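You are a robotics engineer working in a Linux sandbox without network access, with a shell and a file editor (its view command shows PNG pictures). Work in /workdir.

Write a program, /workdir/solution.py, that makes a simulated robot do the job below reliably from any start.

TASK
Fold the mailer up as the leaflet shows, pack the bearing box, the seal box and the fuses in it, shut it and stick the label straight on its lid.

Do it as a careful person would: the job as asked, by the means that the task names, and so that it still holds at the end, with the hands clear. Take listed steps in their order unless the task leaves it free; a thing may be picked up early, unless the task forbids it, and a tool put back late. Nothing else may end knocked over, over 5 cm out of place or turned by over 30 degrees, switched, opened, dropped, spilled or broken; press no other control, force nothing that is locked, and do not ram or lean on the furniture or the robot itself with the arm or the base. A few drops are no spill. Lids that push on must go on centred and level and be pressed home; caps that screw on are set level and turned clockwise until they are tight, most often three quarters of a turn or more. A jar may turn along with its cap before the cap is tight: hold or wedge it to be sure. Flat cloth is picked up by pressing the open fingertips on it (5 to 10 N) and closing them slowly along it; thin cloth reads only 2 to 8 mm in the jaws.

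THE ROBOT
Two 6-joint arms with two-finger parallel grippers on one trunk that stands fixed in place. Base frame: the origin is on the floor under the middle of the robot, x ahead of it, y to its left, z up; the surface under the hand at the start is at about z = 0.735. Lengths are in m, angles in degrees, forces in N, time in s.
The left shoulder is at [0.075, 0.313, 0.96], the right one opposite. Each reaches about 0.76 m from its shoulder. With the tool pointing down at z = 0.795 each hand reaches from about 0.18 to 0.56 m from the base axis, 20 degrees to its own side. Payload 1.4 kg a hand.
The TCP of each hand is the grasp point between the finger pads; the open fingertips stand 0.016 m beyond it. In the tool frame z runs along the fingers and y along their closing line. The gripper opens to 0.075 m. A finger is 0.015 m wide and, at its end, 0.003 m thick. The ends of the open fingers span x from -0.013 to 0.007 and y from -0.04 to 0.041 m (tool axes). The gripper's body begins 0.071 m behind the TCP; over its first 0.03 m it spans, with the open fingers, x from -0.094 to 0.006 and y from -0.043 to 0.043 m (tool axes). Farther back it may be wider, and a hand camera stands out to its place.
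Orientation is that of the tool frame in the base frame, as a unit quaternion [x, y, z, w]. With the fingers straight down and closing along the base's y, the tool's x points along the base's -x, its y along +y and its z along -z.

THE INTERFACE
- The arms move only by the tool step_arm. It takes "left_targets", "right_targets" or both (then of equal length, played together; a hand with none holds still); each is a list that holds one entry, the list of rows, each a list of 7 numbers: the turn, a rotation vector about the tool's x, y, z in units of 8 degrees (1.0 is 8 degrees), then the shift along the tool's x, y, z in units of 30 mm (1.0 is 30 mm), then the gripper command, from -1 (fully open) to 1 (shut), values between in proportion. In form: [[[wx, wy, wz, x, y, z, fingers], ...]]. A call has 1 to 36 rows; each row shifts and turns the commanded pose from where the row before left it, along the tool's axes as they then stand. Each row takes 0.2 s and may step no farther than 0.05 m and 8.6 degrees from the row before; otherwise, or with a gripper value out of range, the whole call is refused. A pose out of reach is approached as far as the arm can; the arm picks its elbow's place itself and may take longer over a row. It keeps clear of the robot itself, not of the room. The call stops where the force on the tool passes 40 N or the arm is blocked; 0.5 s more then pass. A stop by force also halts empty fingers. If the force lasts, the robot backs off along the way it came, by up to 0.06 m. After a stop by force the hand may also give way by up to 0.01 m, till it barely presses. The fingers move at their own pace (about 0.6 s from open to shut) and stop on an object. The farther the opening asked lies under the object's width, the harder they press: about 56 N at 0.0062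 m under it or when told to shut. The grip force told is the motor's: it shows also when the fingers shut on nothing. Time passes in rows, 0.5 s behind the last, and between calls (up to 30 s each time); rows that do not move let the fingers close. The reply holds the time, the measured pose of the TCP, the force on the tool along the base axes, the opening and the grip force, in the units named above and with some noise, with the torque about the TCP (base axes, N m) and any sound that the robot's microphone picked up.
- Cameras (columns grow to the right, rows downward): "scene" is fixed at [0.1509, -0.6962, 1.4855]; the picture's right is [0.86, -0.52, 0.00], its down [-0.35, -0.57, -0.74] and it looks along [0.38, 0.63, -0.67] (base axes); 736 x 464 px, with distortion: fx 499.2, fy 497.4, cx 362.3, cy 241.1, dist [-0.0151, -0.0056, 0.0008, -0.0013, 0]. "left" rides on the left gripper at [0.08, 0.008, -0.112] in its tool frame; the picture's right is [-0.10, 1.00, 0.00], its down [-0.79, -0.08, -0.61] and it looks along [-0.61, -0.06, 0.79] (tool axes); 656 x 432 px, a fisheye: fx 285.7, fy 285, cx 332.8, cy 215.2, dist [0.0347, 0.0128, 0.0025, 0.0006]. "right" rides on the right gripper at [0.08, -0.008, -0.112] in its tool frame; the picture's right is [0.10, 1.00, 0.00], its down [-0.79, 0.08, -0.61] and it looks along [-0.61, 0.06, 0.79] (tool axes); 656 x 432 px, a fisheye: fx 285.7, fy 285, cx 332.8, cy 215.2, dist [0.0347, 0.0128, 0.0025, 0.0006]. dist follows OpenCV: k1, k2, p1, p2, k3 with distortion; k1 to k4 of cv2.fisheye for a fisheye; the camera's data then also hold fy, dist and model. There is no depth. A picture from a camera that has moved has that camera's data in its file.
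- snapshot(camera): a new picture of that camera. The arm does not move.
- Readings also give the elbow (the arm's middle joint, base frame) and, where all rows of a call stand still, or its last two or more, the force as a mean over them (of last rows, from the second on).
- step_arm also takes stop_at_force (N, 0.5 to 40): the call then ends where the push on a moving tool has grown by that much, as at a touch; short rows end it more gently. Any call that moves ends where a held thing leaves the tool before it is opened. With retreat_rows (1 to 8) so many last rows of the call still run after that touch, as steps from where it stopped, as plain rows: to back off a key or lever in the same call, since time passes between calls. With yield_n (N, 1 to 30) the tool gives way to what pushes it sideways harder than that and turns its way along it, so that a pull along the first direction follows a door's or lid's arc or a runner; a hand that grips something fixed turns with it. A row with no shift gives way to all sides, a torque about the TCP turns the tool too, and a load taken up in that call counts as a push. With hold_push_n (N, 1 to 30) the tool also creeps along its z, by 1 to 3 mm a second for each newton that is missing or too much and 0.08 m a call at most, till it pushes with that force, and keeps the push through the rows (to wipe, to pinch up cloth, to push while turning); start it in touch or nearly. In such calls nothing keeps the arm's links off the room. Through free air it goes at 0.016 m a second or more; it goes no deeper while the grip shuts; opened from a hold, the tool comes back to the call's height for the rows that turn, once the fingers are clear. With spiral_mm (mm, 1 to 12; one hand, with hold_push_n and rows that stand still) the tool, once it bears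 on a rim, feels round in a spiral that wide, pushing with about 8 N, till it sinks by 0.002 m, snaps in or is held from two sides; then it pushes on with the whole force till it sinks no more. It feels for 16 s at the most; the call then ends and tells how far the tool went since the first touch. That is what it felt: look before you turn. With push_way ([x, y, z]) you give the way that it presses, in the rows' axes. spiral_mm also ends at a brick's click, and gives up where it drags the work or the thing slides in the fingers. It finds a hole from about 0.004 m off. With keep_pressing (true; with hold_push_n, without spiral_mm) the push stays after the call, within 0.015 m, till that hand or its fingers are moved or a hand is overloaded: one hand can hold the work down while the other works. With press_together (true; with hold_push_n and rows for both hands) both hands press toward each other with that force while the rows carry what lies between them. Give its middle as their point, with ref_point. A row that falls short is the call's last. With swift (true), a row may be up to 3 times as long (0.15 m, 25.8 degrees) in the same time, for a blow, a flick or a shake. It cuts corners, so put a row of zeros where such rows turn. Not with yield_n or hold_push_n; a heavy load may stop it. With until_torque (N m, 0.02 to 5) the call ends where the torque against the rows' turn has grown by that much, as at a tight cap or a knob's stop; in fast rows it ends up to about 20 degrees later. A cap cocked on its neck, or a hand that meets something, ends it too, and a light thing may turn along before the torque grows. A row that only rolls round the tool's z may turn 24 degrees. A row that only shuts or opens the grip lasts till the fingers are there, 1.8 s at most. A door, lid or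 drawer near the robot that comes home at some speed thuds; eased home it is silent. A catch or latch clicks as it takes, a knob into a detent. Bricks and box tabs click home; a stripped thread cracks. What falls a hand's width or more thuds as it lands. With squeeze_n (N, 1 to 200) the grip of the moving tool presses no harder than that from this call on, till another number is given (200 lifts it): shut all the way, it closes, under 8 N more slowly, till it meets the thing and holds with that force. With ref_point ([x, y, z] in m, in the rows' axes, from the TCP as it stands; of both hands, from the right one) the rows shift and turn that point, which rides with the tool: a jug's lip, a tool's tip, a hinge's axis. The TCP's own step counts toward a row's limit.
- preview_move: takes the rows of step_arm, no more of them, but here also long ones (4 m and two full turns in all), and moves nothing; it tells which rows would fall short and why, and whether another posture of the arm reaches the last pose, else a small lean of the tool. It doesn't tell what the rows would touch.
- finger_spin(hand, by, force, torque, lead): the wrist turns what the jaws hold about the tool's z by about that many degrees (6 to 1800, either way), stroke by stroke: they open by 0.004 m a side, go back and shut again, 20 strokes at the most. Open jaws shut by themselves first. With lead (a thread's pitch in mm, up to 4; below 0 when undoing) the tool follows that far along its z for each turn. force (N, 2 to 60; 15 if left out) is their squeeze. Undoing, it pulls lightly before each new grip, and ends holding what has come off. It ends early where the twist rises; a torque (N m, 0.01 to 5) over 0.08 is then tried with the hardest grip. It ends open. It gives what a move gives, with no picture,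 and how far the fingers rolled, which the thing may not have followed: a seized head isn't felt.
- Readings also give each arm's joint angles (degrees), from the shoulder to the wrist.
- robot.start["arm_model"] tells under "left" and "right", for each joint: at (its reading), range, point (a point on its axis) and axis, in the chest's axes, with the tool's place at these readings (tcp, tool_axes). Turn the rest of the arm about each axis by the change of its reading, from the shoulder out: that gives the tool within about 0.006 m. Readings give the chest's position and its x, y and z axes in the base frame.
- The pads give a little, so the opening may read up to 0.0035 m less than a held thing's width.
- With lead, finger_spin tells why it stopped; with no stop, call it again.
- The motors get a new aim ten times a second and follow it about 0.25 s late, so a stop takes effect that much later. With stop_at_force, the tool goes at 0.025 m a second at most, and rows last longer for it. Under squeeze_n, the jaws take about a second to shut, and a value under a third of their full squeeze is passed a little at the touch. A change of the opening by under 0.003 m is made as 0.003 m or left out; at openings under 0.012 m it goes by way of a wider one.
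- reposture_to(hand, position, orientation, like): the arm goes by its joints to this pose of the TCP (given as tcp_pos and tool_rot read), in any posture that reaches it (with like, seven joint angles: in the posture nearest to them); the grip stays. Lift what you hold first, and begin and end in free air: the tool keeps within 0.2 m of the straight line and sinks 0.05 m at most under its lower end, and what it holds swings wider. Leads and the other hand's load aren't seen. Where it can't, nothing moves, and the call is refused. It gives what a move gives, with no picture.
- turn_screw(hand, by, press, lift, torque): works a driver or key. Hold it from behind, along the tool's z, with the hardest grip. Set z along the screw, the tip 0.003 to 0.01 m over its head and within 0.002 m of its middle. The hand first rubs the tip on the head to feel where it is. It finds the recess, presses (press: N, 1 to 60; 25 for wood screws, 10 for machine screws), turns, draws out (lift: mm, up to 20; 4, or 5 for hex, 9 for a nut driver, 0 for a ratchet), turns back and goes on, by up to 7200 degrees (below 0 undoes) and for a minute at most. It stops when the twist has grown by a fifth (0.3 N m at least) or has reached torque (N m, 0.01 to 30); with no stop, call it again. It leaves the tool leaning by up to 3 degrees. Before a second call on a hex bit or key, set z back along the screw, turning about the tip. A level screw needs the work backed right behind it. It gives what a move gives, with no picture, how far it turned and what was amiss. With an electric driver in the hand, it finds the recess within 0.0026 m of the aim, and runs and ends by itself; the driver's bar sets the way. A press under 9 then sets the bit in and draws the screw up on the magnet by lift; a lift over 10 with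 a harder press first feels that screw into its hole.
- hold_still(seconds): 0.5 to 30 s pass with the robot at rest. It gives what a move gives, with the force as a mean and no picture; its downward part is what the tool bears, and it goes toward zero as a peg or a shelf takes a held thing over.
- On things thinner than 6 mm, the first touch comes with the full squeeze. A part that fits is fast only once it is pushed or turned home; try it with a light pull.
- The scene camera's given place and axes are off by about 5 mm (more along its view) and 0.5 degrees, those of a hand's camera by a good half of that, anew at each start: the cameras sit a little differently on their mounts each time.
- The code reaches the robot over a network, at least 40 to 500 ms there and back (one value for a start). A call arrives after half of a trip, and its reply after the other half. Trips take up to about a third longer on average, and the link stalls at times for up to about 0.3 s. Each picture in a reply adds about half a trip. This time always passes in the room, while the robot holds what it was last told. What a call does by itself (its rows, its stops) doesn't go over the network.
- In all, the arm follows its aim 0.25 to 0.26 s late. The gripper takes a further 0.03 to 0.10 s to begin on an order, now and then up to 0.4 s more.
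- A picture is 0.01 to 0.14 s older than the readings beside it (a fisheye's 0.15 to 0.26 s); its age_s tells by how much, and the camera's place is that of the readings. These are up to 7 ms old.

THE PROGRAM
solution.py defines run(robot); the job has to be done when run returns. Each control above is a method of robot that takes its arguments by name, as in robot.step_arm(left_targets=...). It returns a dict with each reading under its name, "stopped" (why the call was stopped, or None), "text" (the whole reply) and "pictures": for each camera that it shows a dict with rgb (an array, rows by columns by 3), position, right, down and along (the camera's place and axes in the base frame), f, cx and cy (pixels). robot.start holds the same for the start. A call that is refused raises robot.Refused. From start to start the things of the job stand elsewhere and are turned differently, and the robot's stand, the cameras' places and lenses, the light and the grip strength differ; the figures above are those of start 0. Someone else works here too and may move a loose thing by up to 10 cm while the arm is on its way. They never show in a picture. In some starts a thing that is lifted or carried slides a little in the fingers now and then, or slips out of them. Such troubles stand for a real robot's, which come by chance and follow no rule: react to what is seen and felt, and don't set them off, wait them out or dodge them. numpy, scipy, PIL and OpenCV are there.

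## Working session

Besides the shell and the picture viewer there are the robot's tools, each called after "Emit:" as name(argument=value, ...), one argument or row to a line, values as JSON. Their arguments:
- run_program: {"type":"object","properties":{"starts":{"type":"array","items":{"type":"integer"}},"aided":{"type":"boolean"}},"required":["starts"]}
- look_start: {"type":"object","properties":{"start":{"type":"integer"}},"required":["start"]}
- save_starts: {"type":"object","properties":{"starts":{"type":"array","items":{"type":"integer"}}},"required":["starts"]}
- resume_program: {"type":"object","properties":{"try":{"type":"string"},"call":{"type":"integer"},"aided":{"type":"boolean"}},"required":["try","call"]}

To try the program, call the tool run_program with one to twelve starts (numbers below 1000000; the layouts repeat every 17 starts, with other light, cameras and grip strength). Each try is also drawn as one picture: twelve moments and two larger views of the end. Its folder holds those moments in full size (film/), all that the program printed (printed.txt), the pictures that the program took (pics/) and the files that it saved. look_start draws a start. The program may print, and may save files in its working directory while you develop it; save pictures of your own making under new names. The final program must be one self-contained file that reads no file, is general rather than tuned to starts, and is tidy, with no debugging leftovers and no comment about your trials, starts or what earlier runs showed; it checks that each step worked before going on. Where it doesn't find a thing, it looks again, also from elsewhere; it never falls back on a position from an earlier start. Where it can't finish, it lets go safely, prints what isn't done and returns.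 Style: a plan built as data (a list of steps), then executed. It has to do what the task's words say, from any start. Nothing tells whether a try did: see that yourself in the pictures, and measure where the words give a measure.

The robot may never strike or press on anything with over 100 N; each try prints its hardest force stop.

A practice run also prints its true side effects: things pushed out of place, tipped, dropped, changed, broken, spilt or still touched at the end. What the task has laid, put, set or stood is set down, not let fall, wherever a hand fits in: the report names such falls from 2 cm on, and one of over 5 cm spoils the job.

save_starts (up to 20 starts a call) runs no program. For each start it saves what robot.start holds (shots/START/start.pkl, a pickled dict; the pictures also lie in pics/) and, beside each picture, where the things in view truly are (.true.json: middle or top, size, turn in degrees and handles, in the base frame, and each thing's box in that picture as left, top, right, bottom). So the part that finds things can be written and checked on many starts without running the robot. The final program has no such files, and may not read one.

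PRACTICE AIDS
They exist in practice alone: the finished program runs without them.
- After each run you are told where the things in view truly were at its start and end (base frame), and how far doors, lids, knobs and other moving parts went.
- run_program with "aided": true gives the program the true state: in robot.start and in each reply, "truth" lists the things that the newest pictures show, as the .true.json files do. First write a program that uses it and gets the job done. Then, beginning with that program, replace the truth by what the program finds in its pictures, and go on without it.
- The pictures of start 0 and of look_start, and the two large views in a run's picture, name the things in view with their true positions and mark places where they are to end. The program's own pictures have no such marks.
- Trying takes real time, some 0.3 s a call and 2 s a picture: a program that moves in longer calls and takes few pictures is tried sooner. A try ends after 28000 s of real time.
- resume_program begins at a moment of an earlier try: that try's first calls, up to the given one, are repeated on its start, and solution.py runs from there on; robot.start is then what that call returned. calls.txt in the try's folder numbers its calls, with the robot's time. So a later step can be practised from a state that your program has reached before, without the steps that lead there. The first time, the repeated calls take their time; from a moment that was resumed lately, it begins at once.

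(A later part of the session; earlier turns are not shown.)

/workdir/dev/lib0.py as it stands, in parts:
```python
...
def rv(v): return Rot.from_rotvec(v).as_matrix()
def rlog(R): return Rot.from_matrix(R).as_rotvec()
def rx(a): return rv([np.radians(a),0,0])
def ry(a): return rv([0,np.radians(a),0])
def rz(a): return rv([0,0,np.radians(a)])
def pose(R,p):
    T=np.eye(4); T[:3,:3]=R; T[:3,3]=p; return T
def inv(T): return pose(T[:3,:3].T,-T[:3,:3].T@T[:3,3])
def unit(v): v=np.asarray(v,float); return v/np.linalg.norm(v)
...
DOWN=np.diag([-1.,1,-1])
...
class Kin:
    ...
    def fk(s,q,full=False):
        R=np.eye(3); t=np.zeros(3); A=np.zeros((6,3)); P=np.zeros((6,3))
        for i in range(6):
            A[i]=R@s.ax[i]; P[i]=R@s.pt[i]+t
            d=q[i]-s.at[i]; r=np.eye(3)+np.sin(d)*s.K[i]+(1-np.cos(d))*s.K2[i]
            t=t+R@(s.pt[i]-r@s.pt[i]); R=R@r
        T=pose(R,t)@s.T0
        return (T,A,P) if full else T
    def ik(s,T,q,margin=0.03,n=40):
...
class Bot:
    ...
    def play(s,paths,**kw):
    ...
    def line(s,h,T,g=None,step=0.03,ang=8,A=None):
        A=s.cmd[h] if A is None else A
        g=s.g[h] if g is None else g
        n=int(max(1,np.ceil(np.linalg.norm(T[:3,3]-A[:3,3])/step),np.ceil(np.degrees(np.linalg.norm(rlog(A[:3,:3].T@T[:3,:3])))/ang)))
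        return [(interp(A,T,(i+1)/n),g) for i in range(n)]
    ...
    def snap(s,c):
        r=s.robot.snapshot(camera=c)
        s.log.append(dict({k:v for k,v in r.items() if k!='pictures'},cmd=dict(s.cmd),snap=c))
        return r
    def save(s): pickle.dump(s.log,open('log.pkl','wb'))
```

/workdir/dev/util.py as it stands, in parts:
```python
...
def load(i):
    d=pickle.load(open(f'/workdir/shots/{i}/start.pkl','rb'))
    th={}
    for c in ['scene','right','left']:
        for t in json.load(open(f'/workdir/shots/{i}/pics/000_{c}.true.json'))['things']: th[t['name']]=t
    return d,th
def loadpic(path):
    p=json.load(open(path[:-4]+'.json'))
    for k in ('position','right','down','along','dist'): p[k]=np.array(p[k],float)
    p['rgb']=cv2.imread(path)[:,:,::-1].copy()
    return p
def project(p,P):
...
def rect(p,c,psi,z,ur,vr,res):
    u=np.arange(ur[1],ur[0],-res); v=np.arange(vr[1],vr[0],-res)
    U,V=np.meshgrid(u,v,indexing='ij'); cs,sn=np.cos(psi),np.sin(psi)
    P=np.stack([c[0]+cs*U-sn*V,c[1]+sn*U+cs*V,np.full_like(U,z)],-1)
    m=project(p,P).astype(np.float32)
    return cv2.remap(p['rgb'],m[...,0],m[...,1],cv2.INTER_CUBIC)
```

View /workdir/tmp/m.png

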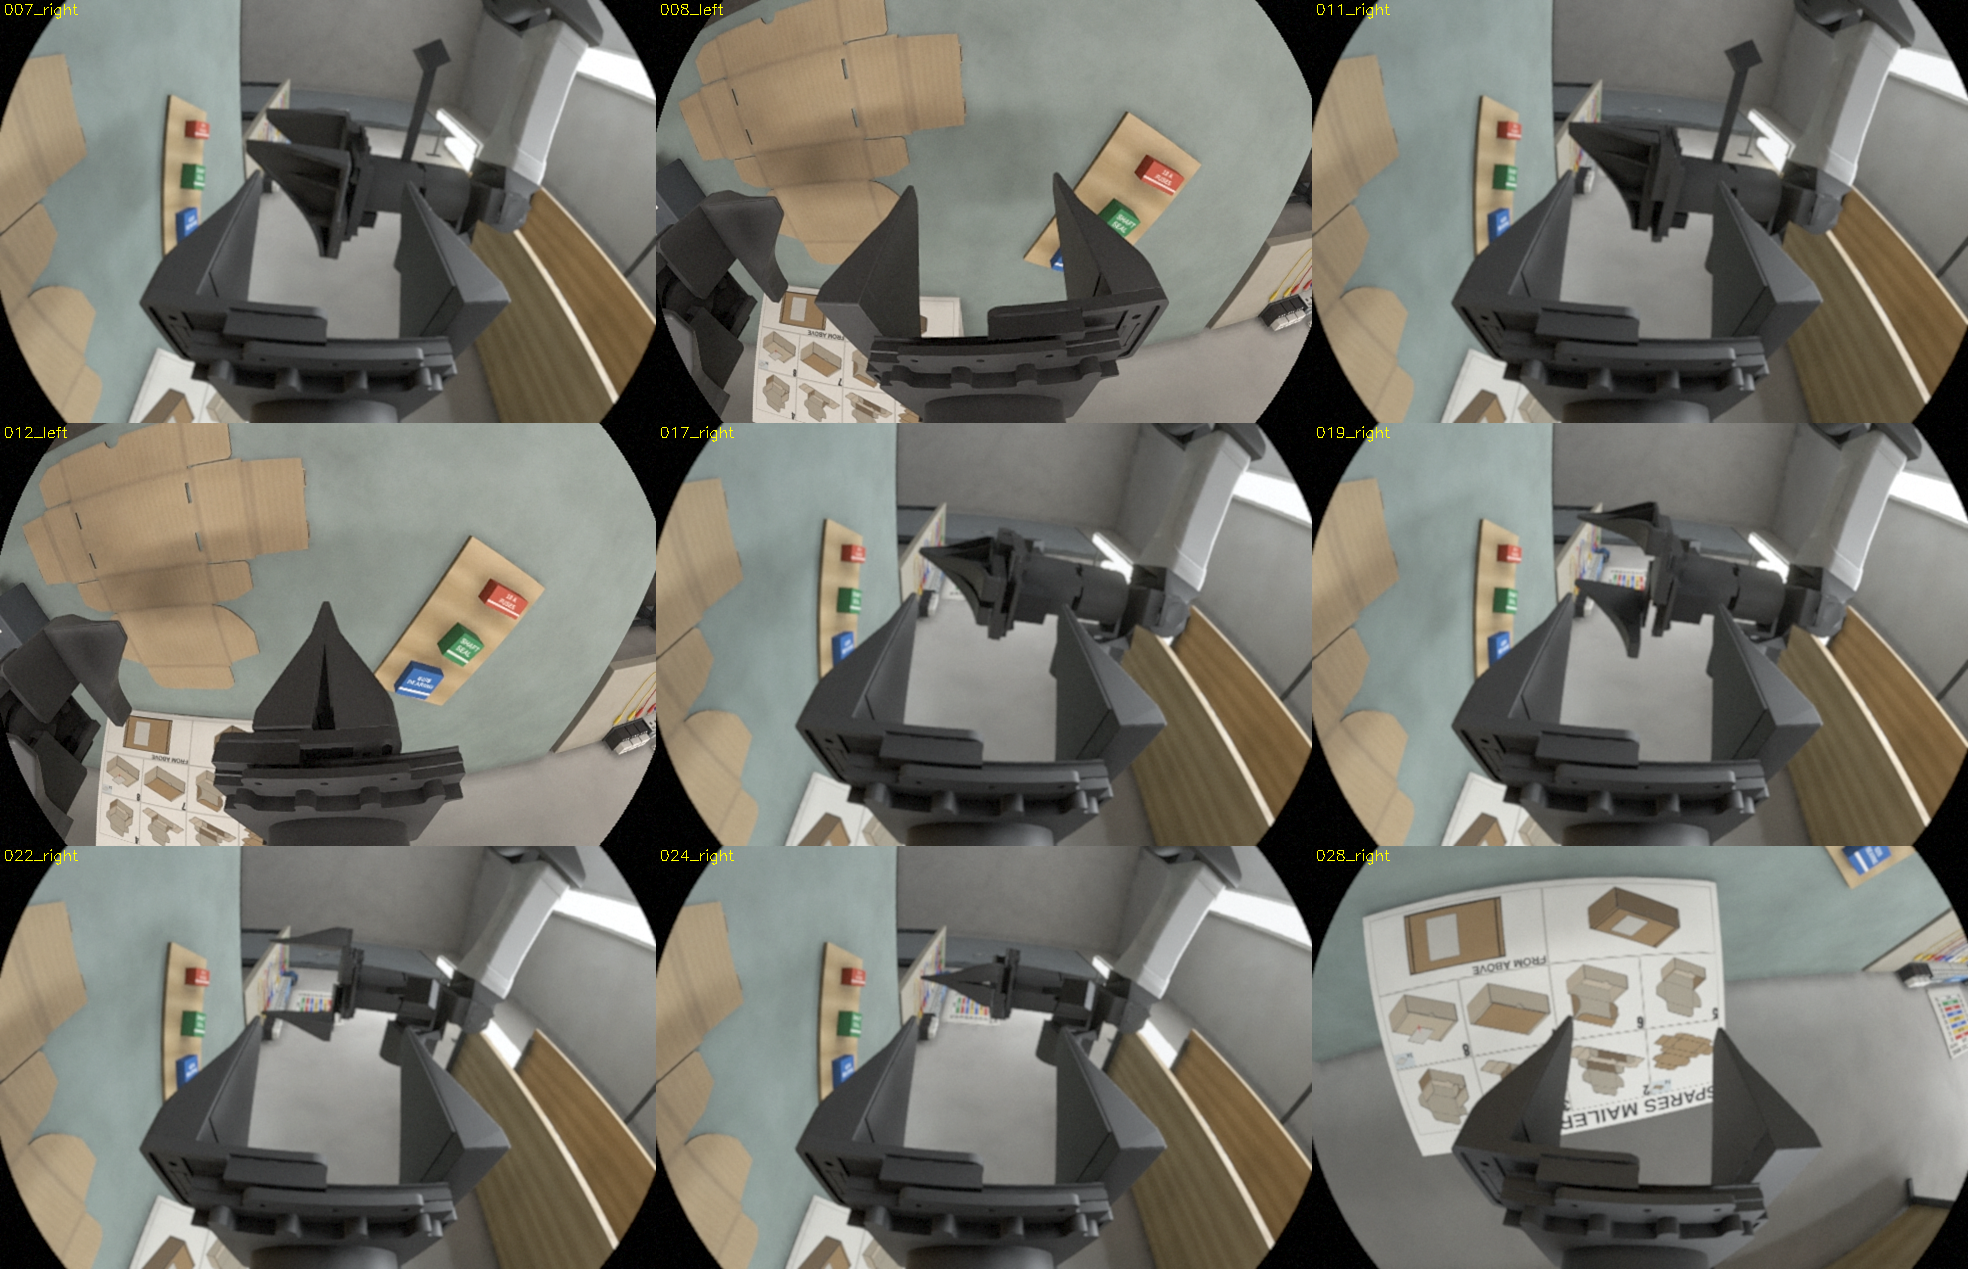

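```bash
cd /workdir && python3 -c "
import sys; sys.path.insert(0,'dev')
from util import *; from lib0 import *
L=pickle.load(open('runs/002_start0/log.pkl','rb'))
import glob
files=[f for f in sorted(glob.glob('runs/002_start0/pics/*.png')) if '000' not in f.split('/')[-1]]
k=0; st={}
for l in L:
    if 'snap' in l: st[files[k].split('/')[-1][:3]]=(files[k],last); k+=1
    else: last=l
outs=[]
for key,ax,off in (('011',0,0),('024',1,0)):
    f,l=st[key]; p=loadpic(f); T=pose(Rot.from_quat(l['left_tool_rot']).as_matrix(),l['left_tcp_pos'])
    res=0.0004
    a=np.arange(-0.14,0.12,res); z=np.arange(-0.27,0.04,res)
    Z,A=np.meshgrid(z,a,indexing='ij'); P=np.zeros(Z.shape+(3,)); P[...,2]=Z; P[...,ax]=A
    m=project(p,P@T[:3,:3].T+T[:3,3]).astype(np.float32)
    im=cv2.remap(p['rgb'],m[...,0],m[...,1],cv2.INTER_CUBIC)[:,:,::-1]; im=(255*(im/255.)**0.55).astype(np.uint8).copy()
    for x in range(-140,120,20):
        c=int((x/1000+0.14)/res); cv2.line(im,(c,0),(c,im.shape[0]),(0,200,200),1); cv2.putText(im,str(x),(c+2,12),0,0.4,(0,0,255),1)
    for x in range(-260,40,20):
        c=int((x/1000+0.27)/res); cv2.line(im,(0,c),(im.shape[1],c),(0,200,200),1); cv2.putText(im,str(x),(2,c-2),0,0.4,(0,0,255),1)
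    outs.append(im)
cv2.imwrite('tmp/m.png',np.hstack(outs))
"

```

```text
(no output)
```

View /workdir/tmp/m.png

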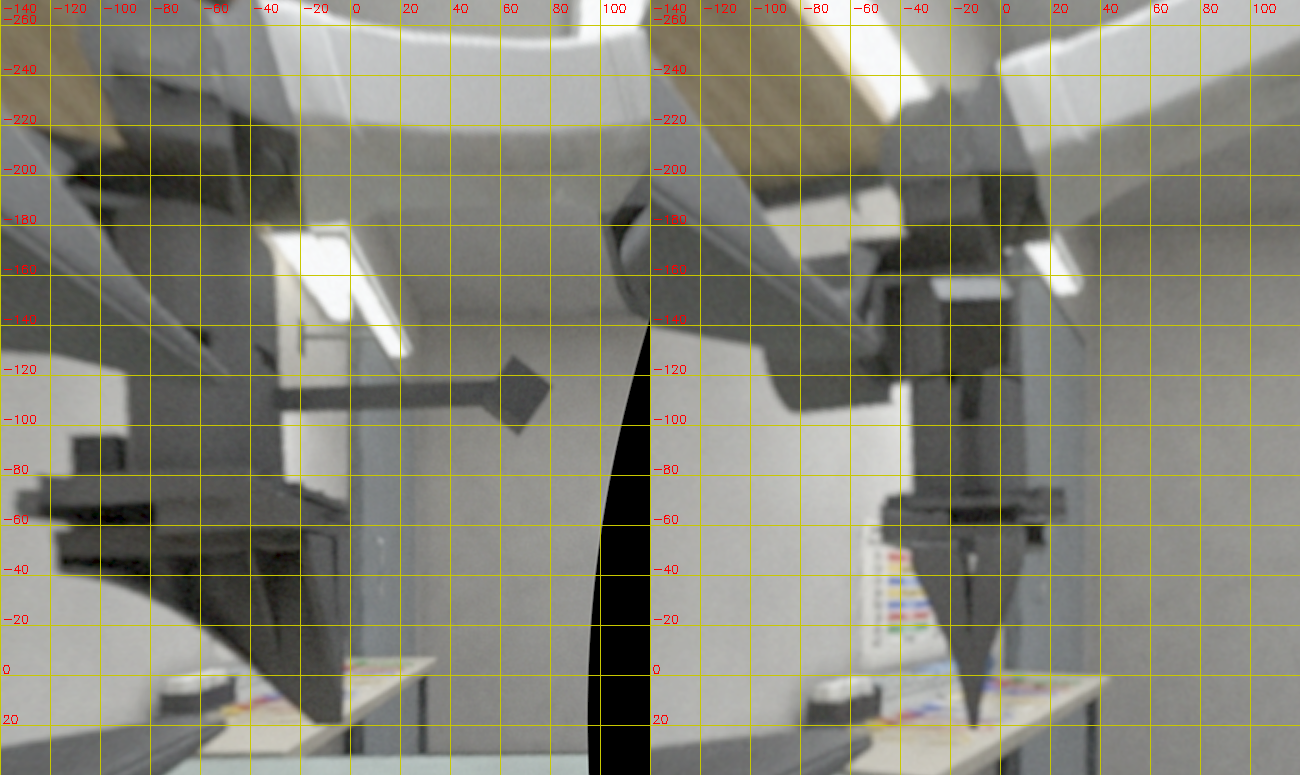

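```bash
cd /workdir && cat >> dev/lib0.py <<'EOF'

def jline(k,q0,q1,g,step=0.035,ang=7.5):
    n=1
    while True:
        Ts=[k.fk(q0+(q1-q0)*i/n) for i in range(n+1)]
        if all(np.linalg.norm(a[:3,3]-b[:3,3])<step and np.degrees(np.linalg.norm(rlog(a[:3,:3].T@b[:3,:3])))<ang for a,b in zip(Ts,Ts[1:])): return [(T,g) for T in Ts[1:]]
        n+=1
def truth(r): return {t['name']:t for t in r.get('truth',[])}
EOF
cat > dev/e2.py <<'EOF'
def run(robot):
    b=Bot(robot); K={h:Kin(robot.start,h) for h in ('left','right')}
    m=truth(robot.start)['mailer']; c=np.array(m['centre'])
    rng=np.random.default_rng(int(c[0]*1000))
    park={'left':pose(DOWN,[0.30,0.45,0.97]),'right':pose(DOWN,[0.30,-0.48,0.97])}
    q={h:K[h].at.copy() for h in K}
    def goq(h,q1,g):
        p=jline(K[h],q[h],q1,g); b.play({h:p+[p[-1]]*2}); q[h]=q1
        if 'reach' in b.r['text']: print(b.r['text'].split('\n')[17:])
    qp={h:K[h].ik(park[h],q[h],n=100)[0] for h in K}
    goq('left',qp['left'],-1)
    for h,sg in (('right',-1),('left',1)):
        n=0
        while n<36:
            p=c+rng.uniform([-0.08,-0.12,0.06],[0.14,0.12,0.22])+[0,0.04*sg,0]
            R=rx(-sg*rng.uniform(-15,55))@ry(rng.uniform(-30,25))@rz(rng.uniform(-130,130))@DOWN
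            T=pose(R,p); cam=T@[0.08,0,-0.112,1]
            if cam[2]<0.86 or cam[0]<0.2 or (T@[-0.1,0,-0.06,1])[2]<0.82 or (T@[-0.1,0,-0.06,1])[0]<0.2: continue
            if unit(c+[0.05,0,0]-cam[:3])@(R@[-0.5,0,0.86])<0.85: continue
            q1,e=K[h].ik(T,np.radians([25,35,80,50,90,0]),margin=0.12,n=80)
            if e>1e-4 or q1[2]<0.55: continue
            n+=1; goq(h,q1,1 if n%4 else -1); b.snap(h)
        goq(h,qp[h],-1)
    b.snap('scene')
    b.save()
EOF
cat dev/lib0.py dev/e2.py > solution.py; python3 -c "
import sys; sys.path.insert(0,'dev')
from util import *; from lib0 import *
d,th=load(0); K={h:Kin(d,h) for h in ('left','right')}
for l in pickle.load(open('runs/002_start0/log.pkl','rb'))[::4]:
  if 'snap' not in l:
    for h in K:
        T=K[h].fk(np.radians(l[h+'_joint angles'])[Kin.J]); print(np.round((T[:3,3]-l[h+'_tcp_pos'])*1000,1),end=' ')
    print()
"
```

```text
[-0.1  0.3  0.3] [-0.   0.7 -0.5] 
[-0.2 -0.2  0. ] [-0.4  0.3 -0.1] 
[-0.3  0.4  0.3] [-0.5  0.5  0.6] 
[-0.1  0.2  0.1] [ 0.1 -0.1 -0.1] 
```

Emit:
run_program(
  starts=[0,3,6],
  aided=true,
)

```text
start 0: the program ran to its end; ended at 294 s after 148 calls; force stops 0; side effects: none; picture: runs/003_start0/film.png
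truly, at the start (base frame, m): mailer middle [0.364, -0.08, 0.736], turned -92.0 degrees; bearing box middle [0.63, 0.273, 0.753], turned 65.0 degrees; mailer inside top [0.368, -0.08, 0.738], turned -92.0 degrees; seal box middle [0.562, 0.324, 0.758], turned 54.0 degrees; fuses middle [0.493, 0.375, 0.755], turned 64.0 degrees; label middle [0.409, -0.417, 0.81], turned -79.0 degrees; mailer front wall middle [0.279, -0.077, 0.736], turned to 0.0 degrees (shut 90.0, open 0.0); mailer right front ear middle [0.276, -0.192, 0.736], turned to -0.0 degrees (shut 90.0, open 0.0); mailer right outer wall middle [0.36, -0.202, 0.736], turned to -0.0 degrees (shut 90.0, open 0.0); mailer right wall top middle [0.358, -0.235, 0.736], turned to 0.0 degrees (shut 90.0, open 0.0); mailer back wall middle [0.449, -0.083, 0.736], turned to -0.0 degrees (shut 90.0, open 0.0); mailer right inner wall middle [0.357, -0.267, 0.736], turned to 0.0 degrees (shut 90.0, open 0.0); mailer right back ear middle [0.444, -0.198, 0.736], turned to 0.0 degrees (shut 90.0, open 0.0); mailer left front ear middle [0.283, 0.038, 0.736], turned to -0.0 degrees (shut 90.0, open 0.0); mailer left outer wall middle [0.368, 0.042, 0.736], turned to -0.0 degrees (shut 90.0, open 0.0); mailer left wall top middle [0.369, 0.075, 0.736], turned to 0.0 degrees (shut 90.0, open 0.0)
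truly, at the end (base frame, m): mailer middle [0.364, -0.08, 0.736], turned -92.0 degrees; bearing box middle [0.63, 0.273, 0.753], turned 65.0 degrees; mailer inside top [0.368, -0.08, 0.738], turned -92.0 degrees; seal box middle [0.562, 0.324, 0.758], turned 54.0 degrees; fuses middle [0.493, 0.375, 0.755], turned 64.0 degrees; label middle [0.409, -0.417, 0.81], turned -79.0 degrees; label feeder middle [0.451, -0.409, 0.772], turned -79.0 degrees; mailer right inner wall middle [0.357, -0.267, 0.736], turned to 0.0 degrees (shut 90.0, open 0.0); mailer right wall top middle [0.358, -0.235, 0.736], turned to 0.0 degrees (shut 90.0, open 0.0); spares board middle [0.562, 0.324, 0.739], turned 61.0 degrees; mailer right outer wall middle [0.36, -0.202, 0.736], turned to -0.0 degrees (shut 90.0, open 0.0); mailer right front ear middle [0.276, -0.192, 0.736], turned to -0.0 degrees (shut 90.0, open 0.0); mailer right back ear middle [0.444, -0.198, 0.736], turned to 0.0 degrees (shut 90.0, open 0.0); mailer left inner wall middle [0.37, 0.107, 0.736], turned to 0.0 degrees (shut 90.0, open 0.0); mailer left wall top middle [0.369, 0.075, 0.736], turned to 0.0 degrees (shut 90.0, open 0.0); mailer right lid wing middle [0.531, -0.189, 0.736], turned to 0.0 degrees (shut 90.0, open 0.0)
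truly, parts that move: mailer front wall turns from 90 (shut) to 0 (open) degrees: 0 at the start, 0 to 0 on the way, 0 at the end; mailer right front ear turns from 90 (shut) to 0 (open) degrees: -0 at the start, -0 to -0 on the way, -0 at the end; mailer right outer wall turns from 90 (shut) to 0 (open) degrees: -0 at the start, -0 to -0 on the way, -0 at the end; mailer right wall top turns from 90 (shut) to 0 (open) degrees: 0 at the start, 0 to 0 on the way, 0 at the end; mailer back wall turns from 90 (shut) to 0 (open) degrees: -0 at the start, -0 to -0 on the way, -0 at the end; mailer right inner wall turns from 90 (shut) to 0 (open) degrees: 0 at the start, 0 to 0 on the way, 0 at the end; mailer right back ear turns from 90 (shut) to 0 (open) degrees: 0 at the start, 0 to 0 on the way, 0 at the end; mailer left front ear turns from 90 (shut) to 0 (open) degrees: -0 at the start, -0 to -0 on the way, -0 at the end

start 3: the program ran to its end; ended at 272 s after 148 calls; force stops 0; side effects: none; picture: runs/003_start3/film.png
truly, at the start (base frame, m): mailer middle [0.344, -0.024, 0.736], turned -75.0 degrees; bearing box middle [0.376, 0.42, 0.753], turned -172.0 degrees; mailer inside top [0.348, -0.023, 0.738], turned -75.0 degrees; seal box middle [0.37, 0.334, 0.758], turned 177.0 degrees; fuses middle [0.364, 0.249, 0.755], turned -173.0 degrees; label middle [0.329, -0.431, 0.81], turned -91.0 degrees; mailer front wall middle [0.262, -0.046, 0.736], turned to 0.0 degrees (shut 90.0, open 0.0); mailer right front ear middle [0.292, -0.157, 0.736], turned to -0.0 degrees (shut 90.0, open 0.0); mailer right outer wall middle [0.375, -0.143, 0.736], turned to -0.0 degrees (shut 90.0, open 0.0); mailer left front ear middle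 [0.233, 0.065, 0.736], turned to -0.0 degrees (shut 90.0, open 0.0); mailer left inner wall middle [0.296, 0.156, 0.736], turned to 0.0 degrees (shut 90.0, open 0.0); mailer right wall top middle [0.383, -0.174, 0.736], turned to 0.0 degrees (shut 90.0, open 0.0); mailer left wall top middle [0.304, 0.125, 0.736], turned to 0.0 degrees (shut 90.0, open 0.0); mailer back wall middle [0.427, -0.002, 0.736], turned to -0.0 degrees (shut 90.0, open 0.0); mailer left outer wall middle [0.313, 0.094, 0.736], turned to -0.0 degrees (shut 90.0, open 0.0); spares board middle [0.37, 0.334, 0.739], turned -176.0 degrees
truly, at the end (base frame, m): mailer middle [0.344, -0.024, 0.736], turned -75.0 degrees; bearing box middle [0.376, 0.42, 0.753], turned -172.0 degrees; mailer inside top [0.348, -0.023, 0.738], turned -75.0 degrees; seal box middle [0.37, 0.334, 0.758], turned 177.0 degrees; fuses middle [0.364, 0.249, 0.755], turned -173.0 degrees; label middle [0.329, -0.431, 0.81], turned -91.0 degrees; label feeder middle [0.372, -0.431, 0.772], turned -91.0 degrees; spares board middle [0.37, 0.334, 0.739], turned -176.0 degrees; mailer right inner wall middle [0.392, -0.205, 0.736], turned to 0.0 degrees (shut 90.0, open 0.0); mailer left inner wall middle [0.296, 0.156, 0.736], turned to 0.0 degrees (shut 90.0, open 0.0); mailer right wall top middle [0.383, -0.174, 0.736], turned to 0.0 degrees (shut 90.0, open 0.0); mailer right front ear middle [0.292, -0.157, 0.736], turned to -0.0 degrees (shut 90.0, open 0.0); mailer left wall top middle [0.304, 0.125, 0.736], turned to 0.0 degrees (shut 90.0, open 0.0); mailer right outer wall middle [0.375, -0.143, 0.736], turned to -0.0 degrees (shut 90.0, open 0.0); mailer left back ear middle [0.396, 0.108, 0.736], turned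 to 0.0 degrees (shut 90.0, open 0.0); mailer left outer wall middle [0.313, 0.094, 0.736], turned to -0.0 degrees (shut 90.0, open 0.0)
truly, parts that move: mailer front wall turns from 90 (shut) to 0 (open) degrees: 0 at the start, 0 to 0 on the way, 0 at the end; mailer right front ear turns from 90 (shut) to 0 (open) degrees: -0 at the start, -0 to -0 on the way, -0 at the end; mailer right outer wall turns from 90 (shut) to 0 (open) degrees: -0 at the start, -0 to -0 on the way, -0 at the end; mailer left front ear turns from 90 (shut) to 0 (open) degrees: -0 at the start, -0 to -0 on the way, -0 at the end; mailer left inner wall turns from 90 (shut) to 0 (open) degrees: 0 at the start, 0 to 0 on the way, 0 at the end; mailer right wall top turns from 90 (shut) to 0 (open) degrees: 0 at the start, 0 to 0 on the way, 0 at the end; mailer left wall top turns from 90 (shut) to 0 (open) degrees: 0 at the start, 0 to 0 on the way, 0 at the end; mailer back wall turns from 90 (shut) to 0 (open) degrees: -0 at the start, -0 to -0 on the way, -0 at the end

start 6: the program ran to its end; ended at 315 s after 148 calls; force stops 0; side effects: none; picture: runs/003_start6/film.png
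truly, at the start (base frame, m): mailer middle [0.439, -0.142, 0.736], turned -107.0 degrees; bearing box middle [0.41, 0.249, 0.753], turned -31.0 degrees; mailer inside top [0.443, -0.144, 0.738], turned -107.0 degrees; seal box middle [0.469, 0.312, 0.758], turned -42.0 degrees; fuses middle [0.527, 0.375, 0.755], turned -32.0 degrees; label middle [0.41, -0.443, 0.81], turned -107.0 degrees; mailer left front ear middle [0.391, -0.008, 0.736], turned to -0.0 degrees (shut 90.0, open 0.0); mailer front wall middle [0.357, -0.118, 0.736], turned to 0.0 degrees (shut 90.0, open 0.0); mailer right front ear middle [0.325, -0.228, 0.736], turned to -0.0 degrees (shut 90.0, open 0.0); mailer left inner wall middle [0.493, 0.036, 0.736], turned to 0.0 degrees (shut 90.0, open 0.0); mailer left wall top middle [0.483, 0.006, 0.736], turned to 0.0 degrees (shut 90.0, open 0.0); mailer left outer wall middle [0.474, -0.025, 0.736], turned to -0.0 degrees (shut 90.0, open 0.0); mailer right outer wall middle [0.404, -0.26, 0.736], turned to -0.0 degrees (shut 90.0, open 0.0); mailer right wall top middle [0.394, -0.291, 0.736], turned to 0.0 degrees (shut 90.0, open 0.0); spares board middle [0.469, 0.312, 0.739], turned -35.0 degrees; mailer right inner wall middle [0.385, -0.321, 0.736], turned to 0.0 degrees (shut 90.0, open 0.0)
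truly, at the end (base frame, m): mailer middle [0.439, -0.142, 0.736], turned -107.0 degrees; bearing box middle [0.41, 0.249, 0.753], turned -31.0 degrees; mailer inside top [0.443, -0.144, 0.738], turned -107.0 degrees; seal box middle [0.469, 0.312, 0.758], turned -42.0 degrees; fuses middle [0.527, 0.375, 0.755], turned -32.0 degrees; label middle [0.41, -0.443, 0.81], turned -107.0 degrees; label feeder middle [0.452, -0.456, 0.772], turned -107.0 degrees; mailer right inner wall middle [0.385, -0.321, 0.736], turned to 0.0 degrees (shut 90.0, open 0.0); spares board middle [0.469, 0.312, 0.739], turned -35.0 degrees; mailer right wall top middle [0.394, -0.291, 0.736], turned to 0.0 degrees (shut 90.0, open 0.0); mailer right outer wall middle [0.404, -0.26, 0.736], turned to -0.0 degrees (shut 90.0, open 0.0); mailer right front ear middle [0.325, -0.228, 0.736], turned to -0.0 degrees (shut 90.0, open 0.0); mailer right back ear middle [0.486, -0.277, 0.736], turned to 0.0 degrees (shut 90.0, open 0.0); mailer right lid wing middle [0.572, -0.29, 0.736], turned to 0.0 degrees (shut 90.0, open 0.0); mailer front wall middle [0.357, -0.118, 0.736], turned to 0.0 degrees (shut 90.0, open 0.0)
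truly, parts that move: mailer left front ear turns from 90 (shut) to 0 (open) degrees: -0 at the start, -0 to -0 on the way, -0 at the end; mailer front wall turns from 90 (shut) to 0 (open) degrees: 0 at the start, 0 to 0 on the way, 0 at the end; mailer right front ear turns from 90 (shut) to 0 (open) degrees: -0 at the start, -0 to -0 on the way, -0 at the end; mailer left inner wall turns from 90 (shut) to 0 (open) degrees: 0 at the start, 0 to 0 on the way, 0 at the end; mailer left wall top turns from 90 (shut) to 0 (open) degrees: 0 at the start, 0 to 0 on the way, 0 at the end; mailer left outer wall turns from 90 (shut) to 0 (open) degrees: -0 at the start, -0 to -0 on the way, -0 at the end; mailer right outer wall turns from 90 (shut) to 0 (open) degrees: -0 at the start, -0 to -0 on the way, -0 at the end; mailer right wall top turns from 90 (shut) to 0 (open) degrees: 0 at the start, 0 to 0 on the way, 0 at the end
```

```bash
cd /workdir && cat >> dev/util.py <<'EOF'
import glob
from scipy.spatial.transform import Rotation as Rot
def runpics(run):
    L=pickle.load(open(f'/workdir/runs/{run}/log.pkl','rb'))
    files=[f for f in sorted(glob.glob(f'/workdir/runs/{run}/pics/*.png'),key=lambda f:int(f.split('/')[-1].split('_')[0])) if not f.split('/')[-1].startswith('000')]
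    k=0; out=[]; last=None; prev=None
    for l in L:
        if 'snap' in l: out.append((l['snap'],files[k],last,prev,l)); k+=1
        else: prev=last; last=l
    return out
EOF
cat > dev/fit0.py <<'EOF'
import sys; sys.path.insert(0,'/workdir/dev')
from util import *; from lib0 import *
from scipy.ndimage import gaussian_filter1d
HALF=[(274,0),(274,58),(272,67),(266,74),(256,77),(224,77),(224,82),(221,83),(200,130),(163,130),(140,116),(124,100),(116,85),(114,90),(111,120),(98,140),(62,140),(59.5,137),None,(57,143),(57,151),(52,158),(50,213),(-50,213),(-52,158),(-57,151),(-57,143),None,(-59.5,137),(-62,140),(-98,140),(-111,120),(-114,90),(-114,10),(-107,7),(-104,0)]
def outline(half,step=4):
    P=[];N=[]
    for a,b in zip(half,half[1:]):
        if a is None or b is None: continue
        a=np.array(a,float);b=np.array(b,float); L=np.linalg.norm(b-a); n=max(1,int(round(L/step))); t=(b-a)/L
        for i in range(n):
            p=a+(b-a)*(i+.5)/n
            for s in (1,-1): P.append([p[0],s*p[1],3]); N.append([t[1],-s*t[0],0])
    return np.array(P)/1000,np.array(N)
def camT(p): return pose(Rot.from_matrix(np.array([p['right'],p['down'],p['along']]).T).as_matrix(),p['position'])
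def withT(p,T): return dict(p,right=T[:3,0],down=T[:3,1],along=T[:3,2],position=T[:3,3])
def samp(im,xy): return cv2.remap(im,xy[...,0].astype(np.float32),xy[...,1].astype(np.float32),cv2.INTER_LINEAR)
def delta(x): return pose(rv(x[:3]),x[3:])
def fit(p,M,P,N):
    T=inv(M)@camT(p); f=p['rgb'].astype(np.float32); 
    g=cv2.GaussianBlur(f,(0,0),0.8); br=(g[...,0]-g[...,1]); rel=br/(g.sum(2)/3+15); lum=g.mean(2)
    for rad in (30,22,14,8,5,3,3):
        pp=withT(p,T); Pz=P.copy(); facing=((T[:3,3]-P)*N).sum(1)>0; Pz[facing,2]=0.0015
        a=project(pp,Pz); t=project(pp,Pz+0.001*np.c_[-N[:,1],N[:,0],N[:,2]])-a; t/=np.linalg.norm(t,axis=1)[:,None]
        n=np.c_[t[:,1],-t[:,0]]; n*=np.sign(((project(pp,Pz+0.001*N)-a)*n).sum(1))[:,None]
        s=np.arange(-rad-4,rad+4.01,0.5); xy=a[:,None]+s[None,:,None]*n[:,None]
        v=sum(samp(rel,xy+k*t[:,None]) for k in (-1,0,1))/3; l=samp(lum,xy)
        d=-gaussian_filter1d(v,1.5,axis=1,order=1)
        ref=np.percentile(l[:,0],75)
        ok=(l[:,16:]>0.5*l[:,:-16])&(l[:,:-16]>0.5*ref)&(v[:,:-16]-v[:,16:]>0.12)
        j=np.argmax(d[:,8:-8]*ok*(1-0.3*np.abs(s[8:-8])/rad),1); i=np.arange(len(a)); good=ok[i,j]; j=j+8
        den=d[i,j-1]-2*d[i,j]+d[i,j+1]; good&=(d[i,j]>=d[i,j-1])&(d[i,j]>=d[i,j+1])&(den<0)
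        off=s[j]+0.25*(d[i,j-1]-d[i,j+1])/np.where(good,den,-1)
        tgt=a+off[:,None]*n
        for it in range(4):
            res=lambda x:((project(withT(p,T@delta(x)),Pz)-tgt)*n).sum(1)[good]
            r=res(np.zeros(6)); J=np.array([(res(np.eye(6)[k]*1e-5)-r)/1e-5 for k in range(6)]).T
            w=1/(1+(r/(rad/5 if it else rad))**2)
            H=J.T@(J*w[:,None]); x=-np.linalg.solve(H+np.diag([1,1,1,1e3*rad**2,1e3*rad**2,1e3*rad**2]),J.T@(w*r)); T=T@delta(x)
    scale=np.linalg.norm(((project(pp,Pz+0.001*N)-a)*n).sum(1)[:,None],axis=1)
    full=np.full(len(P),np.nan); full[good]=-r/scale[good]
    return T,good.sum(),np.median(np.abs(r)),H,full
if __name__=='__main__':
    P,N=outline(HALF); stack=[]
    for s in (0,3,6):
        d,th=load(s); m=th['mailer']; M=pose(rz(m['yaw']+90),[*m['centre'][:2],0.735])
        o=[]
        for cam,f,l,prev,_ in runpics(f'003_start{s}'):
            p=loadpic(f); T,n,e,H,_=fit(p,M,P,N); o.append((n,round(e,2)))
            if n>150 and e<0.6 and T[2,3]<0.27 and len(stack)<60:
                im=rect(withT(p,T),[0,0],0,0.003,(-0.13,0.29),(-0.23,0.23),0.0004); stack.append(im)
        print(s,' '.join(f'{a}/{b}' for a,b in o))
    st=np.array(stack); print(st.shape)
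    med=np.concatenate([np.percentile(st[:,i:i+100],60,axis=0) for i in range(0,st.shape[1],100)]).astype(np.uint8)
    cv2.imwrite('tmp/tex.png',med[:,:,::-1])
EOF
python3 dev/fit0.py
```

```text
0 137/0.15 128/0.15 96/0.22 153/0.18 147/0.15 141/0.11 90/0.16 123/0.18 94/0.15 149/0.15 129/0.11 127/0.12 112/0.12 97/0.19 106/0.15 136/0.12 95/0.21 144/0.15 134/0.22 150/0.16 152/0.16 89/0.2 94/0.18 120/0.16 93/0.2 118/0.15 140/0.14 99/0.19 143/0.13 117/0.15 151/0.14 122/0.21 110/0.18 114/0.16 125/0.17 86/0.15 172/0.24 110/0.28 99/0.26 178/0.16 96/0.13 127/0.2 132/0.16 148/0.18 135/0.18 184/0.16 135/0.32 116/0.14 144/0.18 130/0.19 160/0.19 123/0.18 162/0.14 172/0.28 174/0.24 120/0.24 141/0.12 132/0.18 146/0.23 155/0.34 116/0.22 128/0.21 138/0.17 167/0.25 172/0.22 129/0.29 124/0.22 157/0.28 124/0.17 136/0.2 101/0.23 102/0.59 67/0.22
3 147/0.19 157/0.23 184/0.13 76/0.36 145/0.24 185/0.28 161/0.19 188/0.15 121/0.18 119/0.18 176/0.37 48/0.31 143/0.18 101/0.27 154/0.29 136/0.23 117/0.33 130/0.22 159/0.29 136/0.19 151/0.18 143/0.14 178/0.18 123/0.22 156/0.36 134/0.43 157/0.27 120/0.37 156/0.19 152/0.25 126/0.16 95/0.31 131/0.29 153/0.24 179/0.24 150/0.18 114/0.23 138/0.11 128/0.15 142/0.15 122/0.19 155/0.25 86/0.18 135/0.12 94/0.18 113/0.17 134/0.18 174/0.2 105/0.42 114/0.18 128/0.13 142/0.24 129/0.18 106/0.14 118/0.21 131/0.2 110/0.13 117/0.24 75/0.15 119/0.18 135/0.32 122/0.22 115/0.29 118/0.2 115/0.15 154/0.12 142/0.33 98/0.25 164/0.19 157/0.18 85/0.13 176/0.19 159/0.15
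6 134/0.22 125/0.19 169/0.19 129/0.42 105/0.2 163/0.22 91/0.32 129/0.22 165/0.28 135/0.17 132/0.18 131/0.16 126/0.3 146/0.37 120/0.19 100/0.31 143/0.2 99/0.5 126/0.35 126/0.21 98/0.18 164/0.25 142/0.43 157/0.22 132/0.64 157/0.2 64/0.31 165/0.36 161/0.38 125/0.24 131/0.15 167/0.4 116/0.43 122/0.28 107/0.39 126/0.58 163/0.49 141/0.21 134/0.24 181/0.22 124/0.38 202/0.31 196/0.16 129/0.2 155/0.33 199/0.21 183/0.19 160/0.18 178/0.22 149/0.22 154/0.22 104/0.22 217/0.32 156/0.25 152/0.2 145/0.19 203/0.19 147/0.15 155/0.24 133/0.17 171/0.18 128/0.22 158/0.24 148/0.19 173/0.22 108/0.23 120/0.16 183/0.19 129/0.17 133/0.22 153/0.22 143/0.33 62/0.15
(48, 1050, 1150, 3)
```

View /workdir/tmp/tex.png

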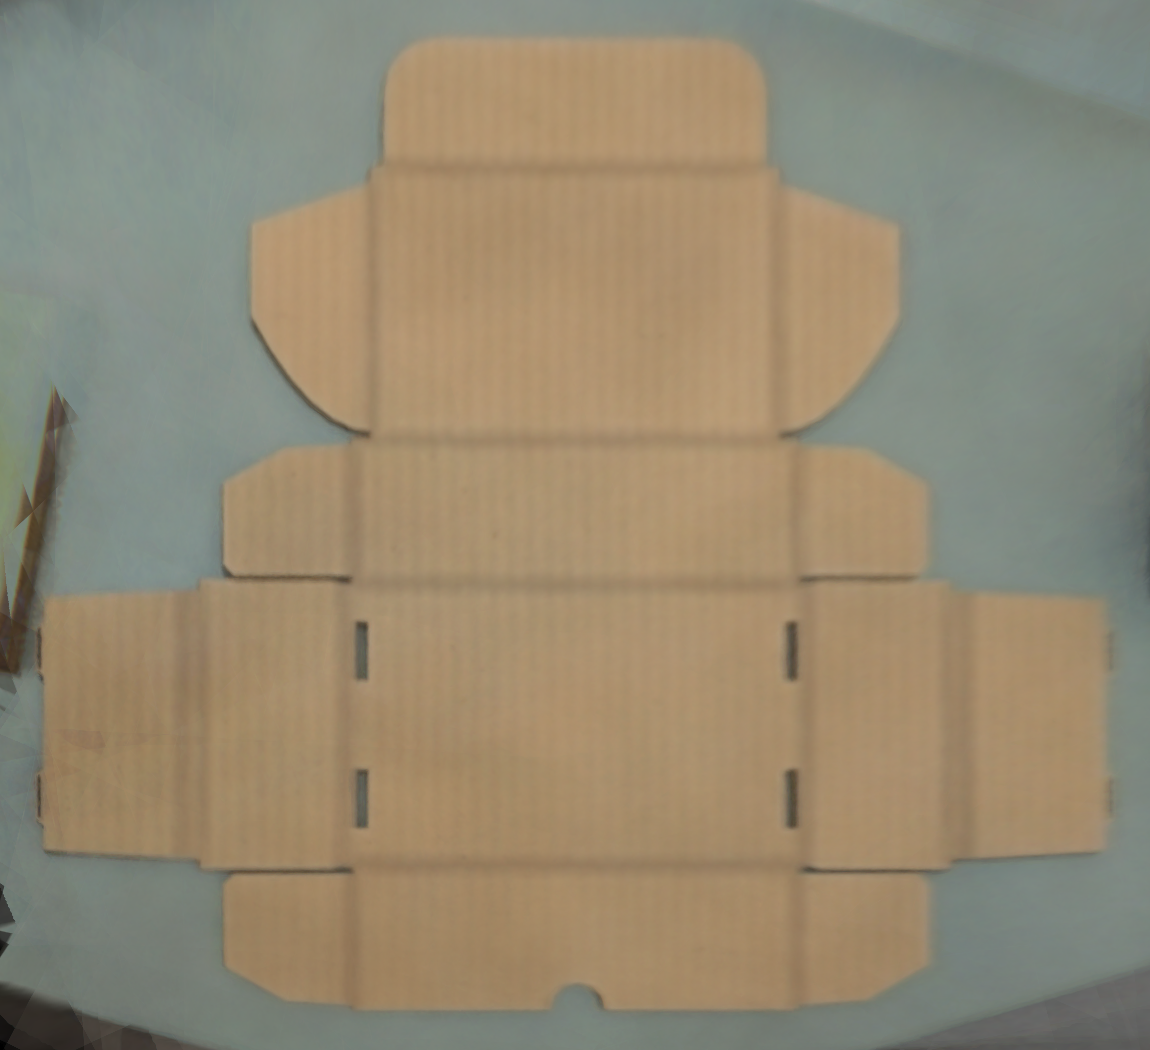

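```bash
cd /workdir && cat > dev/fit1.py <<'EOF'
from fit0 import *
HALF=[(275,0),(275,55),(273.3,63.5),(268.6,70.3),(261.5,75),(253,76.5),(225,76.5),None,(215.3,85),(201.3,129.8),(163,129.8),(140,115.6),(128,104.8),(120,94),None,(111.7,96),(110.5,115),(97.3,140.5),(63.5,140.5),None,(54,152),(50.6,212),(42,212),None,(17,212),(-17,212),None,(-42,212),(-50.6,212),(-54,152),None,(-63.5,140.5),(-97.3,140.5),(-110.5,115),(-112,91),None,(-114,88),(-114,10.5),(-107,7.7),(-103.5,0)]
if __name__=='__main__':
    P,N=outline(HALF); data={}; F=[]
    for s in (0,3,6):
        d,th=load(s); m=th['mailer']; M=pose(rz(m['yaw']+90),[*m['centre'][:2],0.735])
        data[s]=[]
        for cam,f,l,prev,sn in runpics(f'003_start{s}'):
            p=loadpic(f); T,n,e,H,full=fit(p,M,P,N); F.append(full)
            data[s].append(dict(cam=cam,T=T,n=n,e=e,H=H,l=l,prev=prev,C=camT(p),M=M,f=f))
    pickle.dump(data,open('/workdir/tmp/cal.pkl','wb'))
    F=np.nanmedian(F,0); print(np.round((F[0::2]+F[1::2])/2,1))
EOF
cd dev && python3 fit1.py 2>/dev/null; cat > cal1.py <<'EOF'
from fit0 import *
from scipy.optimize import least_squares
np.set_printoptions(precision=2,suppress=True,linewidth=170)
data=pickle.load(open('/workdir/tmp/cal.pkl','rb'))
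def grav(k,q):
    T,A,P=k.fk(q,True)
    pts=[(1,1.4,(P[1]+P[2])/2),(2,1.0,(P[2]+P[3])/2),(3,0.47,(P[3]+P[4])/2),(4,0.4,P[5]),(5,0.75,(T@[-0.044,0,-0.085,1])[:3])]
    return np.array([sum(A[j]@np.cross(c-P[j],[0,0,-9.81*m]) for i,m,c in pts if i>=j) for j in range(6)])
for s in data:
    d,th=load(s)
    for h in ('right','left'):
        k=Kin(d,h); D=[x for x in data[s] if x['cam']==h and x['e']<0.5]
        for x in D:
            x['q']=np.radians(x['l'][h+'_joint angles'])[Kin.J]; x['dir']=np.sign(x['q']-np.radians(x['prev'][h+'_joint angles'])[Kin.J])
            x['F']=pose(Rot.from_quat(x['l'][h+'_tool_rot']).as_matrix(),x['l'][h+'_tcp_pos']); x['g']=grav(k,x['q']); x['fki']=inv(k.fk(x['q']))
        def model(p,x,mode):
            dq=p[:6].copy()
            if mode>=1: dq+=p[18:24]*x['g']
            if mode>=2: dq+=p[24:30]*np.tanh(x['g']/0.05)
            if mode>=3: dq+=p[30:36]*x['dir']
            return delta(p[12:18])@k.fk(x['q']+dq)@x['fki']@x['C']@delta(p[6:12])
        def errs(p,mode):
            E=[]
            for x in D:
                X=inv(x['M']@x['T'])@model(p,x,mode); E.append(np.r_[rlog(X[:3,:3]),X[:3,3]])
            return np.array(E)
        W=[np.linalg.cholesky(np.linalg.inv(np.linalg.inv(x['H'])*1.0+np.diag([1e-6]*3+[4e-8]*3))).T for x in D]
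        sig=np.r_[[0.05]*6,[0.006]*3,[0.003]*3,[0.002,0.002,0.01],[0.003]*3,[0.03]*18]
        for mode in (-1,0,1,2,3):
            p=np.zeros(36)
            if mode>=0: p=least_squares(lambda p:np.r_[np.concatenate([w@e for w,e in zip(W,errs(p,mode))]),p/sig],p,loss='soft_l1',x_scale=sig,max_nfev=8).x
            E=errs(p,mode); tip=(inv(D[0]['C'])@D[0]['F']@[0,0,0.016,1])[:3]
            et=np.array([x['C'][:3,:3]@(np.cross(e[:3],tip)+e[3:]) for e,x in zip(E,D)])*1000
            print(s,h,mode,'rot',np.degrees(np.sqrt((E[:,:3]**2).mean(0))),'tip',np.sqrt((et**2).mean(0)),'med',np.median(np.linalg.norm(et,axis=1)).round(2))
        print('  off',np.degrees(p[:6]),'cam',np.degrees(p[6:9]),p[9:12]*1e3,'base',np.degrees(p[12:15]),p[15:18]*1e3)
        print('  flex',np.degrees(p[18:24]),'play',np.degrees(p[24:30]),'dir',np.degrees(p[30:]))
EOF
python3 cal1.py
```

```text
[-0.  -0.  -0.   0.   0.  -0.   0.   0.   0.   0.1  0.   0.   0.  -0.
  0.  -0.  -0.  -0.  -0.   0.   0.   0.1  0.1  0.2  0.2  0.1  0.2  0.2
  0.2  0.   0.   0.  -0.  -0.1 -0.1 -0.2 -0.3 -0.5 -0.6 -1.  -1.3 -0.2
  0.   0.1  0.1  0.1  0.1  0.1  0.1  0.1 -0.   0.   0.1  0.2  0.5  0.4
  0.2  0.   0.1  0.2  0.2  0.2  0.1  0.2  0.1 -0.  -0.  -0.1 -0.  -0.
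  0.1  0.1  0.1 -0.  -0.1 -0.2 -0.4  0.1  0.5  0.5  0.6  0.5  0.6  0.5
  0.4 -0.2 -0.2 -0.1 -0.1 -0.  -0.  -0.   0.   0.   0.   0.   0.   0.
  0.  -0.  -0.   0.2  0.2  0.1  0.   0.   0.   0.   0.   0.1  0.1 -0.1
  0.   0.1  0.1  0.1  0.1  0.   0.1  0.1  0.   0.   0.   0.   0.  -0.1
 -0.1  0.2  0.2  0.2  0.2  0.3  0.2  0.2  0.  -0.7 -0.4 -0.3 -0.1 -0.
  0.  -0.  -0.1 -0.1 -0.1 -0.1 -0.1 -0.1 -0.1 -0.  -0.  -0.  -0.  -0.
 -0.  -0.  -0.   0.  -0.  -0.  -0.  -0.  -0.  -0.  -0.  -0.  -0.2 -0.2
 -0.2 -0.3 -0.5]
0 right -1 rot [1.81 2.26 2.09] tip [3.01 3.67 3.59] med 5.3
0 right 0 rot [0.25 0.27 0.2 ] tip [1.44 2.06 0.94] med 1.76
0 right 1 rot [0.59 0.64 0.43] tip [3.41 1.87 1.8 ] med 3.84
0 right 2 rot [0.78 0.86 0.58] tip [4.46 1.88 2.32] med 5.0
0 right 3 rot [0.65 0.7  0.45] tip [3.42 1.81 2.01] med 3.88
  off [-0.4  -0.89  0.12 -1.94 -1.56  2.14] cam [-0.05 -0.01  0.02] [0.24 0.37 0.31] base [-0.   -0.02 -0.15] [-0.73  0.22 -0.2 ]
  flex [ 0.    0.06  0.12  0.    0.07 -0.  ] play [ 0.   -0.32  0.04  0.07  0.23 -0.  ] dir [-0.09  0.12 -0.02 -0.08 -0.11  0.01]
0 left -1 rot [1.81 2.66 1.4 ] tip [ 4.29 11.08  6.75] med 13.13
0 left 0 rot [0.33 0.46 0.24] tip [1.65 2.13 1.89] med 2.98
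0 left 1 rot [0.27 0.4  0.24] tip [1.35 2.06 2.08] med 2.78
0 left 2 rot [0.29 0.41 0.23] tip [1.54 2.16 2.06] med 3.01
0 left 3 rot [0.54 0.85 0.34] tip [3.06 2.78 3.29] med 4.59
  off [-1.14  0.14  0.01  0.97  0.3  -0.18] cam [0.01 0.02 0.01] [ 0.27  0.11 -0.06] base [ 0.    0.01 -0.01] [0.32 0.04 0.14]
  flex [ 0.    0.04  0.08  0.18 -0.01 -0.  ] play [ 0.    0.05  0.    0.37 -0.   -0.  ] dir [-0.22 -0.11 -0.02  0.08  0.07 -0.01]
3 right -1 rot [4.27 4.57 4.55] tip [ 7.53 13.05 10.71] med 16.82
3 right 0 rot [1.26 0.85 1.49] tip [6.06 5.97 4.72] med 5.1
3 right 1 rot [1.4  1.12 1.55] tip [7.3  7.46 5.37] med 8.24
3 right 2 rot [1.24 1.02 1.55] tip [6.13 6.34 5.34] med 4.97
3 right 3 rot [1.49 1.32 2.03] tip [8.02 6.46 6.49] med 9.19
  off [-0.06  0.76 -0.41  3.9   2.42 -5.4 ] cam [ 0.05 -0.01 -0.08] [-0.61  0.1  -0.01] base [-0.    0.03  0.26] [ 1.4  -0.21  0.51]
  flex [ 0.    0.19 -0.3  -0.05 -0.17 -0.  ] play [-0.    0.27 -0.15  0.41 -0.17 -0.  ] dir [-0.48 -0.99  0.13  0.35  0.26  0.61]
3 left -1 rot [2.8  3.69 3.17] tip [ 4.19 12.11  6.21] med 13.26
3 left 0 rot [0.22 0.32 0.21] tip [1.31 2.15 1.35] med 2.48
3 left 1 rot [0.97 1.08 0.75] tip [3.14 4.98 2.44] med 5.39
3 left 2 rot [0.87 0.97 0.67] tip [2.76 4.77 2.54] med 5.05
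3 left 3 rot [1.05 1.2  0.91] tip [2.54 4.86 2.54] med 5.54
  off [-1.2  -0.02  0.18  0.89  1.08  1.79] cam [ 0.02  0.02 -0.02] [-0.07  0.07 -0.11] base [ 0.   -0.    0.04] [ 0.01 -0.09  0.16]
  flex [ 0.   -0.    0.13  0.19  0.04 -0.  ] play [-0.   -0.01  0.07  0.29  0.11 -0.  ] dir [-0.2  -0.07 -0.12  0.08 -0.06  0.01]
6 right -1 rot [2.52 1.3  1.25] tip [1.91 2.92 2.81] med 3.69
6 right 0 rot [0.23 0.24 0.18] tip [1.29 1.74 0.84] med 1.88
6 right 1 rot [1.73 0.84 0.84] tip [3.85 4.64 2.61] med 6.27
6 right 2 rot [1.6  0.75 0.71] tip [3.4  3.8  2.34] med 5.12
6 right 3 rot [1.75 0.83 0.78] tip [3.83 4.63 2.64] med 6.29
  off [-0.02 -0.15 -0.   -0.3   0.69  0.16] cam [-0.01 -0.    0.  ] [-0.04 -0.04 -0.04] base [-0.   -0.   -0.02] [-0.09  0.02 -0.02]
  flex [ 0.   -0.01 -0.01 -0.02  0.06  0.  ] play [-0.   -0.05 -0.   -0.06  0.19  0.  ] dir [-0.08  0.    0.02  0.   -0.03  0.01]
6 left -1 rot [1.41 1.21 0.6 ] tip [2.27 2.66 2.54] med 4.1
6 left 0 rot [0.23 0.2  0.16] tip [1.08 1.55 1.38] med 1.61
6 left 1 rot [0.19 0.18 0.16] tip [1.03 1.46 1.25] med 1.6
6 left 2 rot [0.2  0.22 0.17] tip [1.11 1.4  1.31] med 1.75
6 left 3 rot [0.18 0.19 0.14] tip [0.72 1.21 1.27] med 1.41
  off [ 0.6  -0.1  -0.49 -1.41  0.66  0.74] cam [-0.38  0.13  0.02] [ 1.85  0.98 -1.31] base [ 0.04 -0.11  0.53] [-2.93 -0.19 -0.32]
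  flex [-0.    0.03  0.14  0.31  0.13  0.  ] play [-0.   -0.04 -0.18 -0.5   0.06  0.06] dir [-0.08 -0.04 -0.01  0.02  0.02 -0.04]
```

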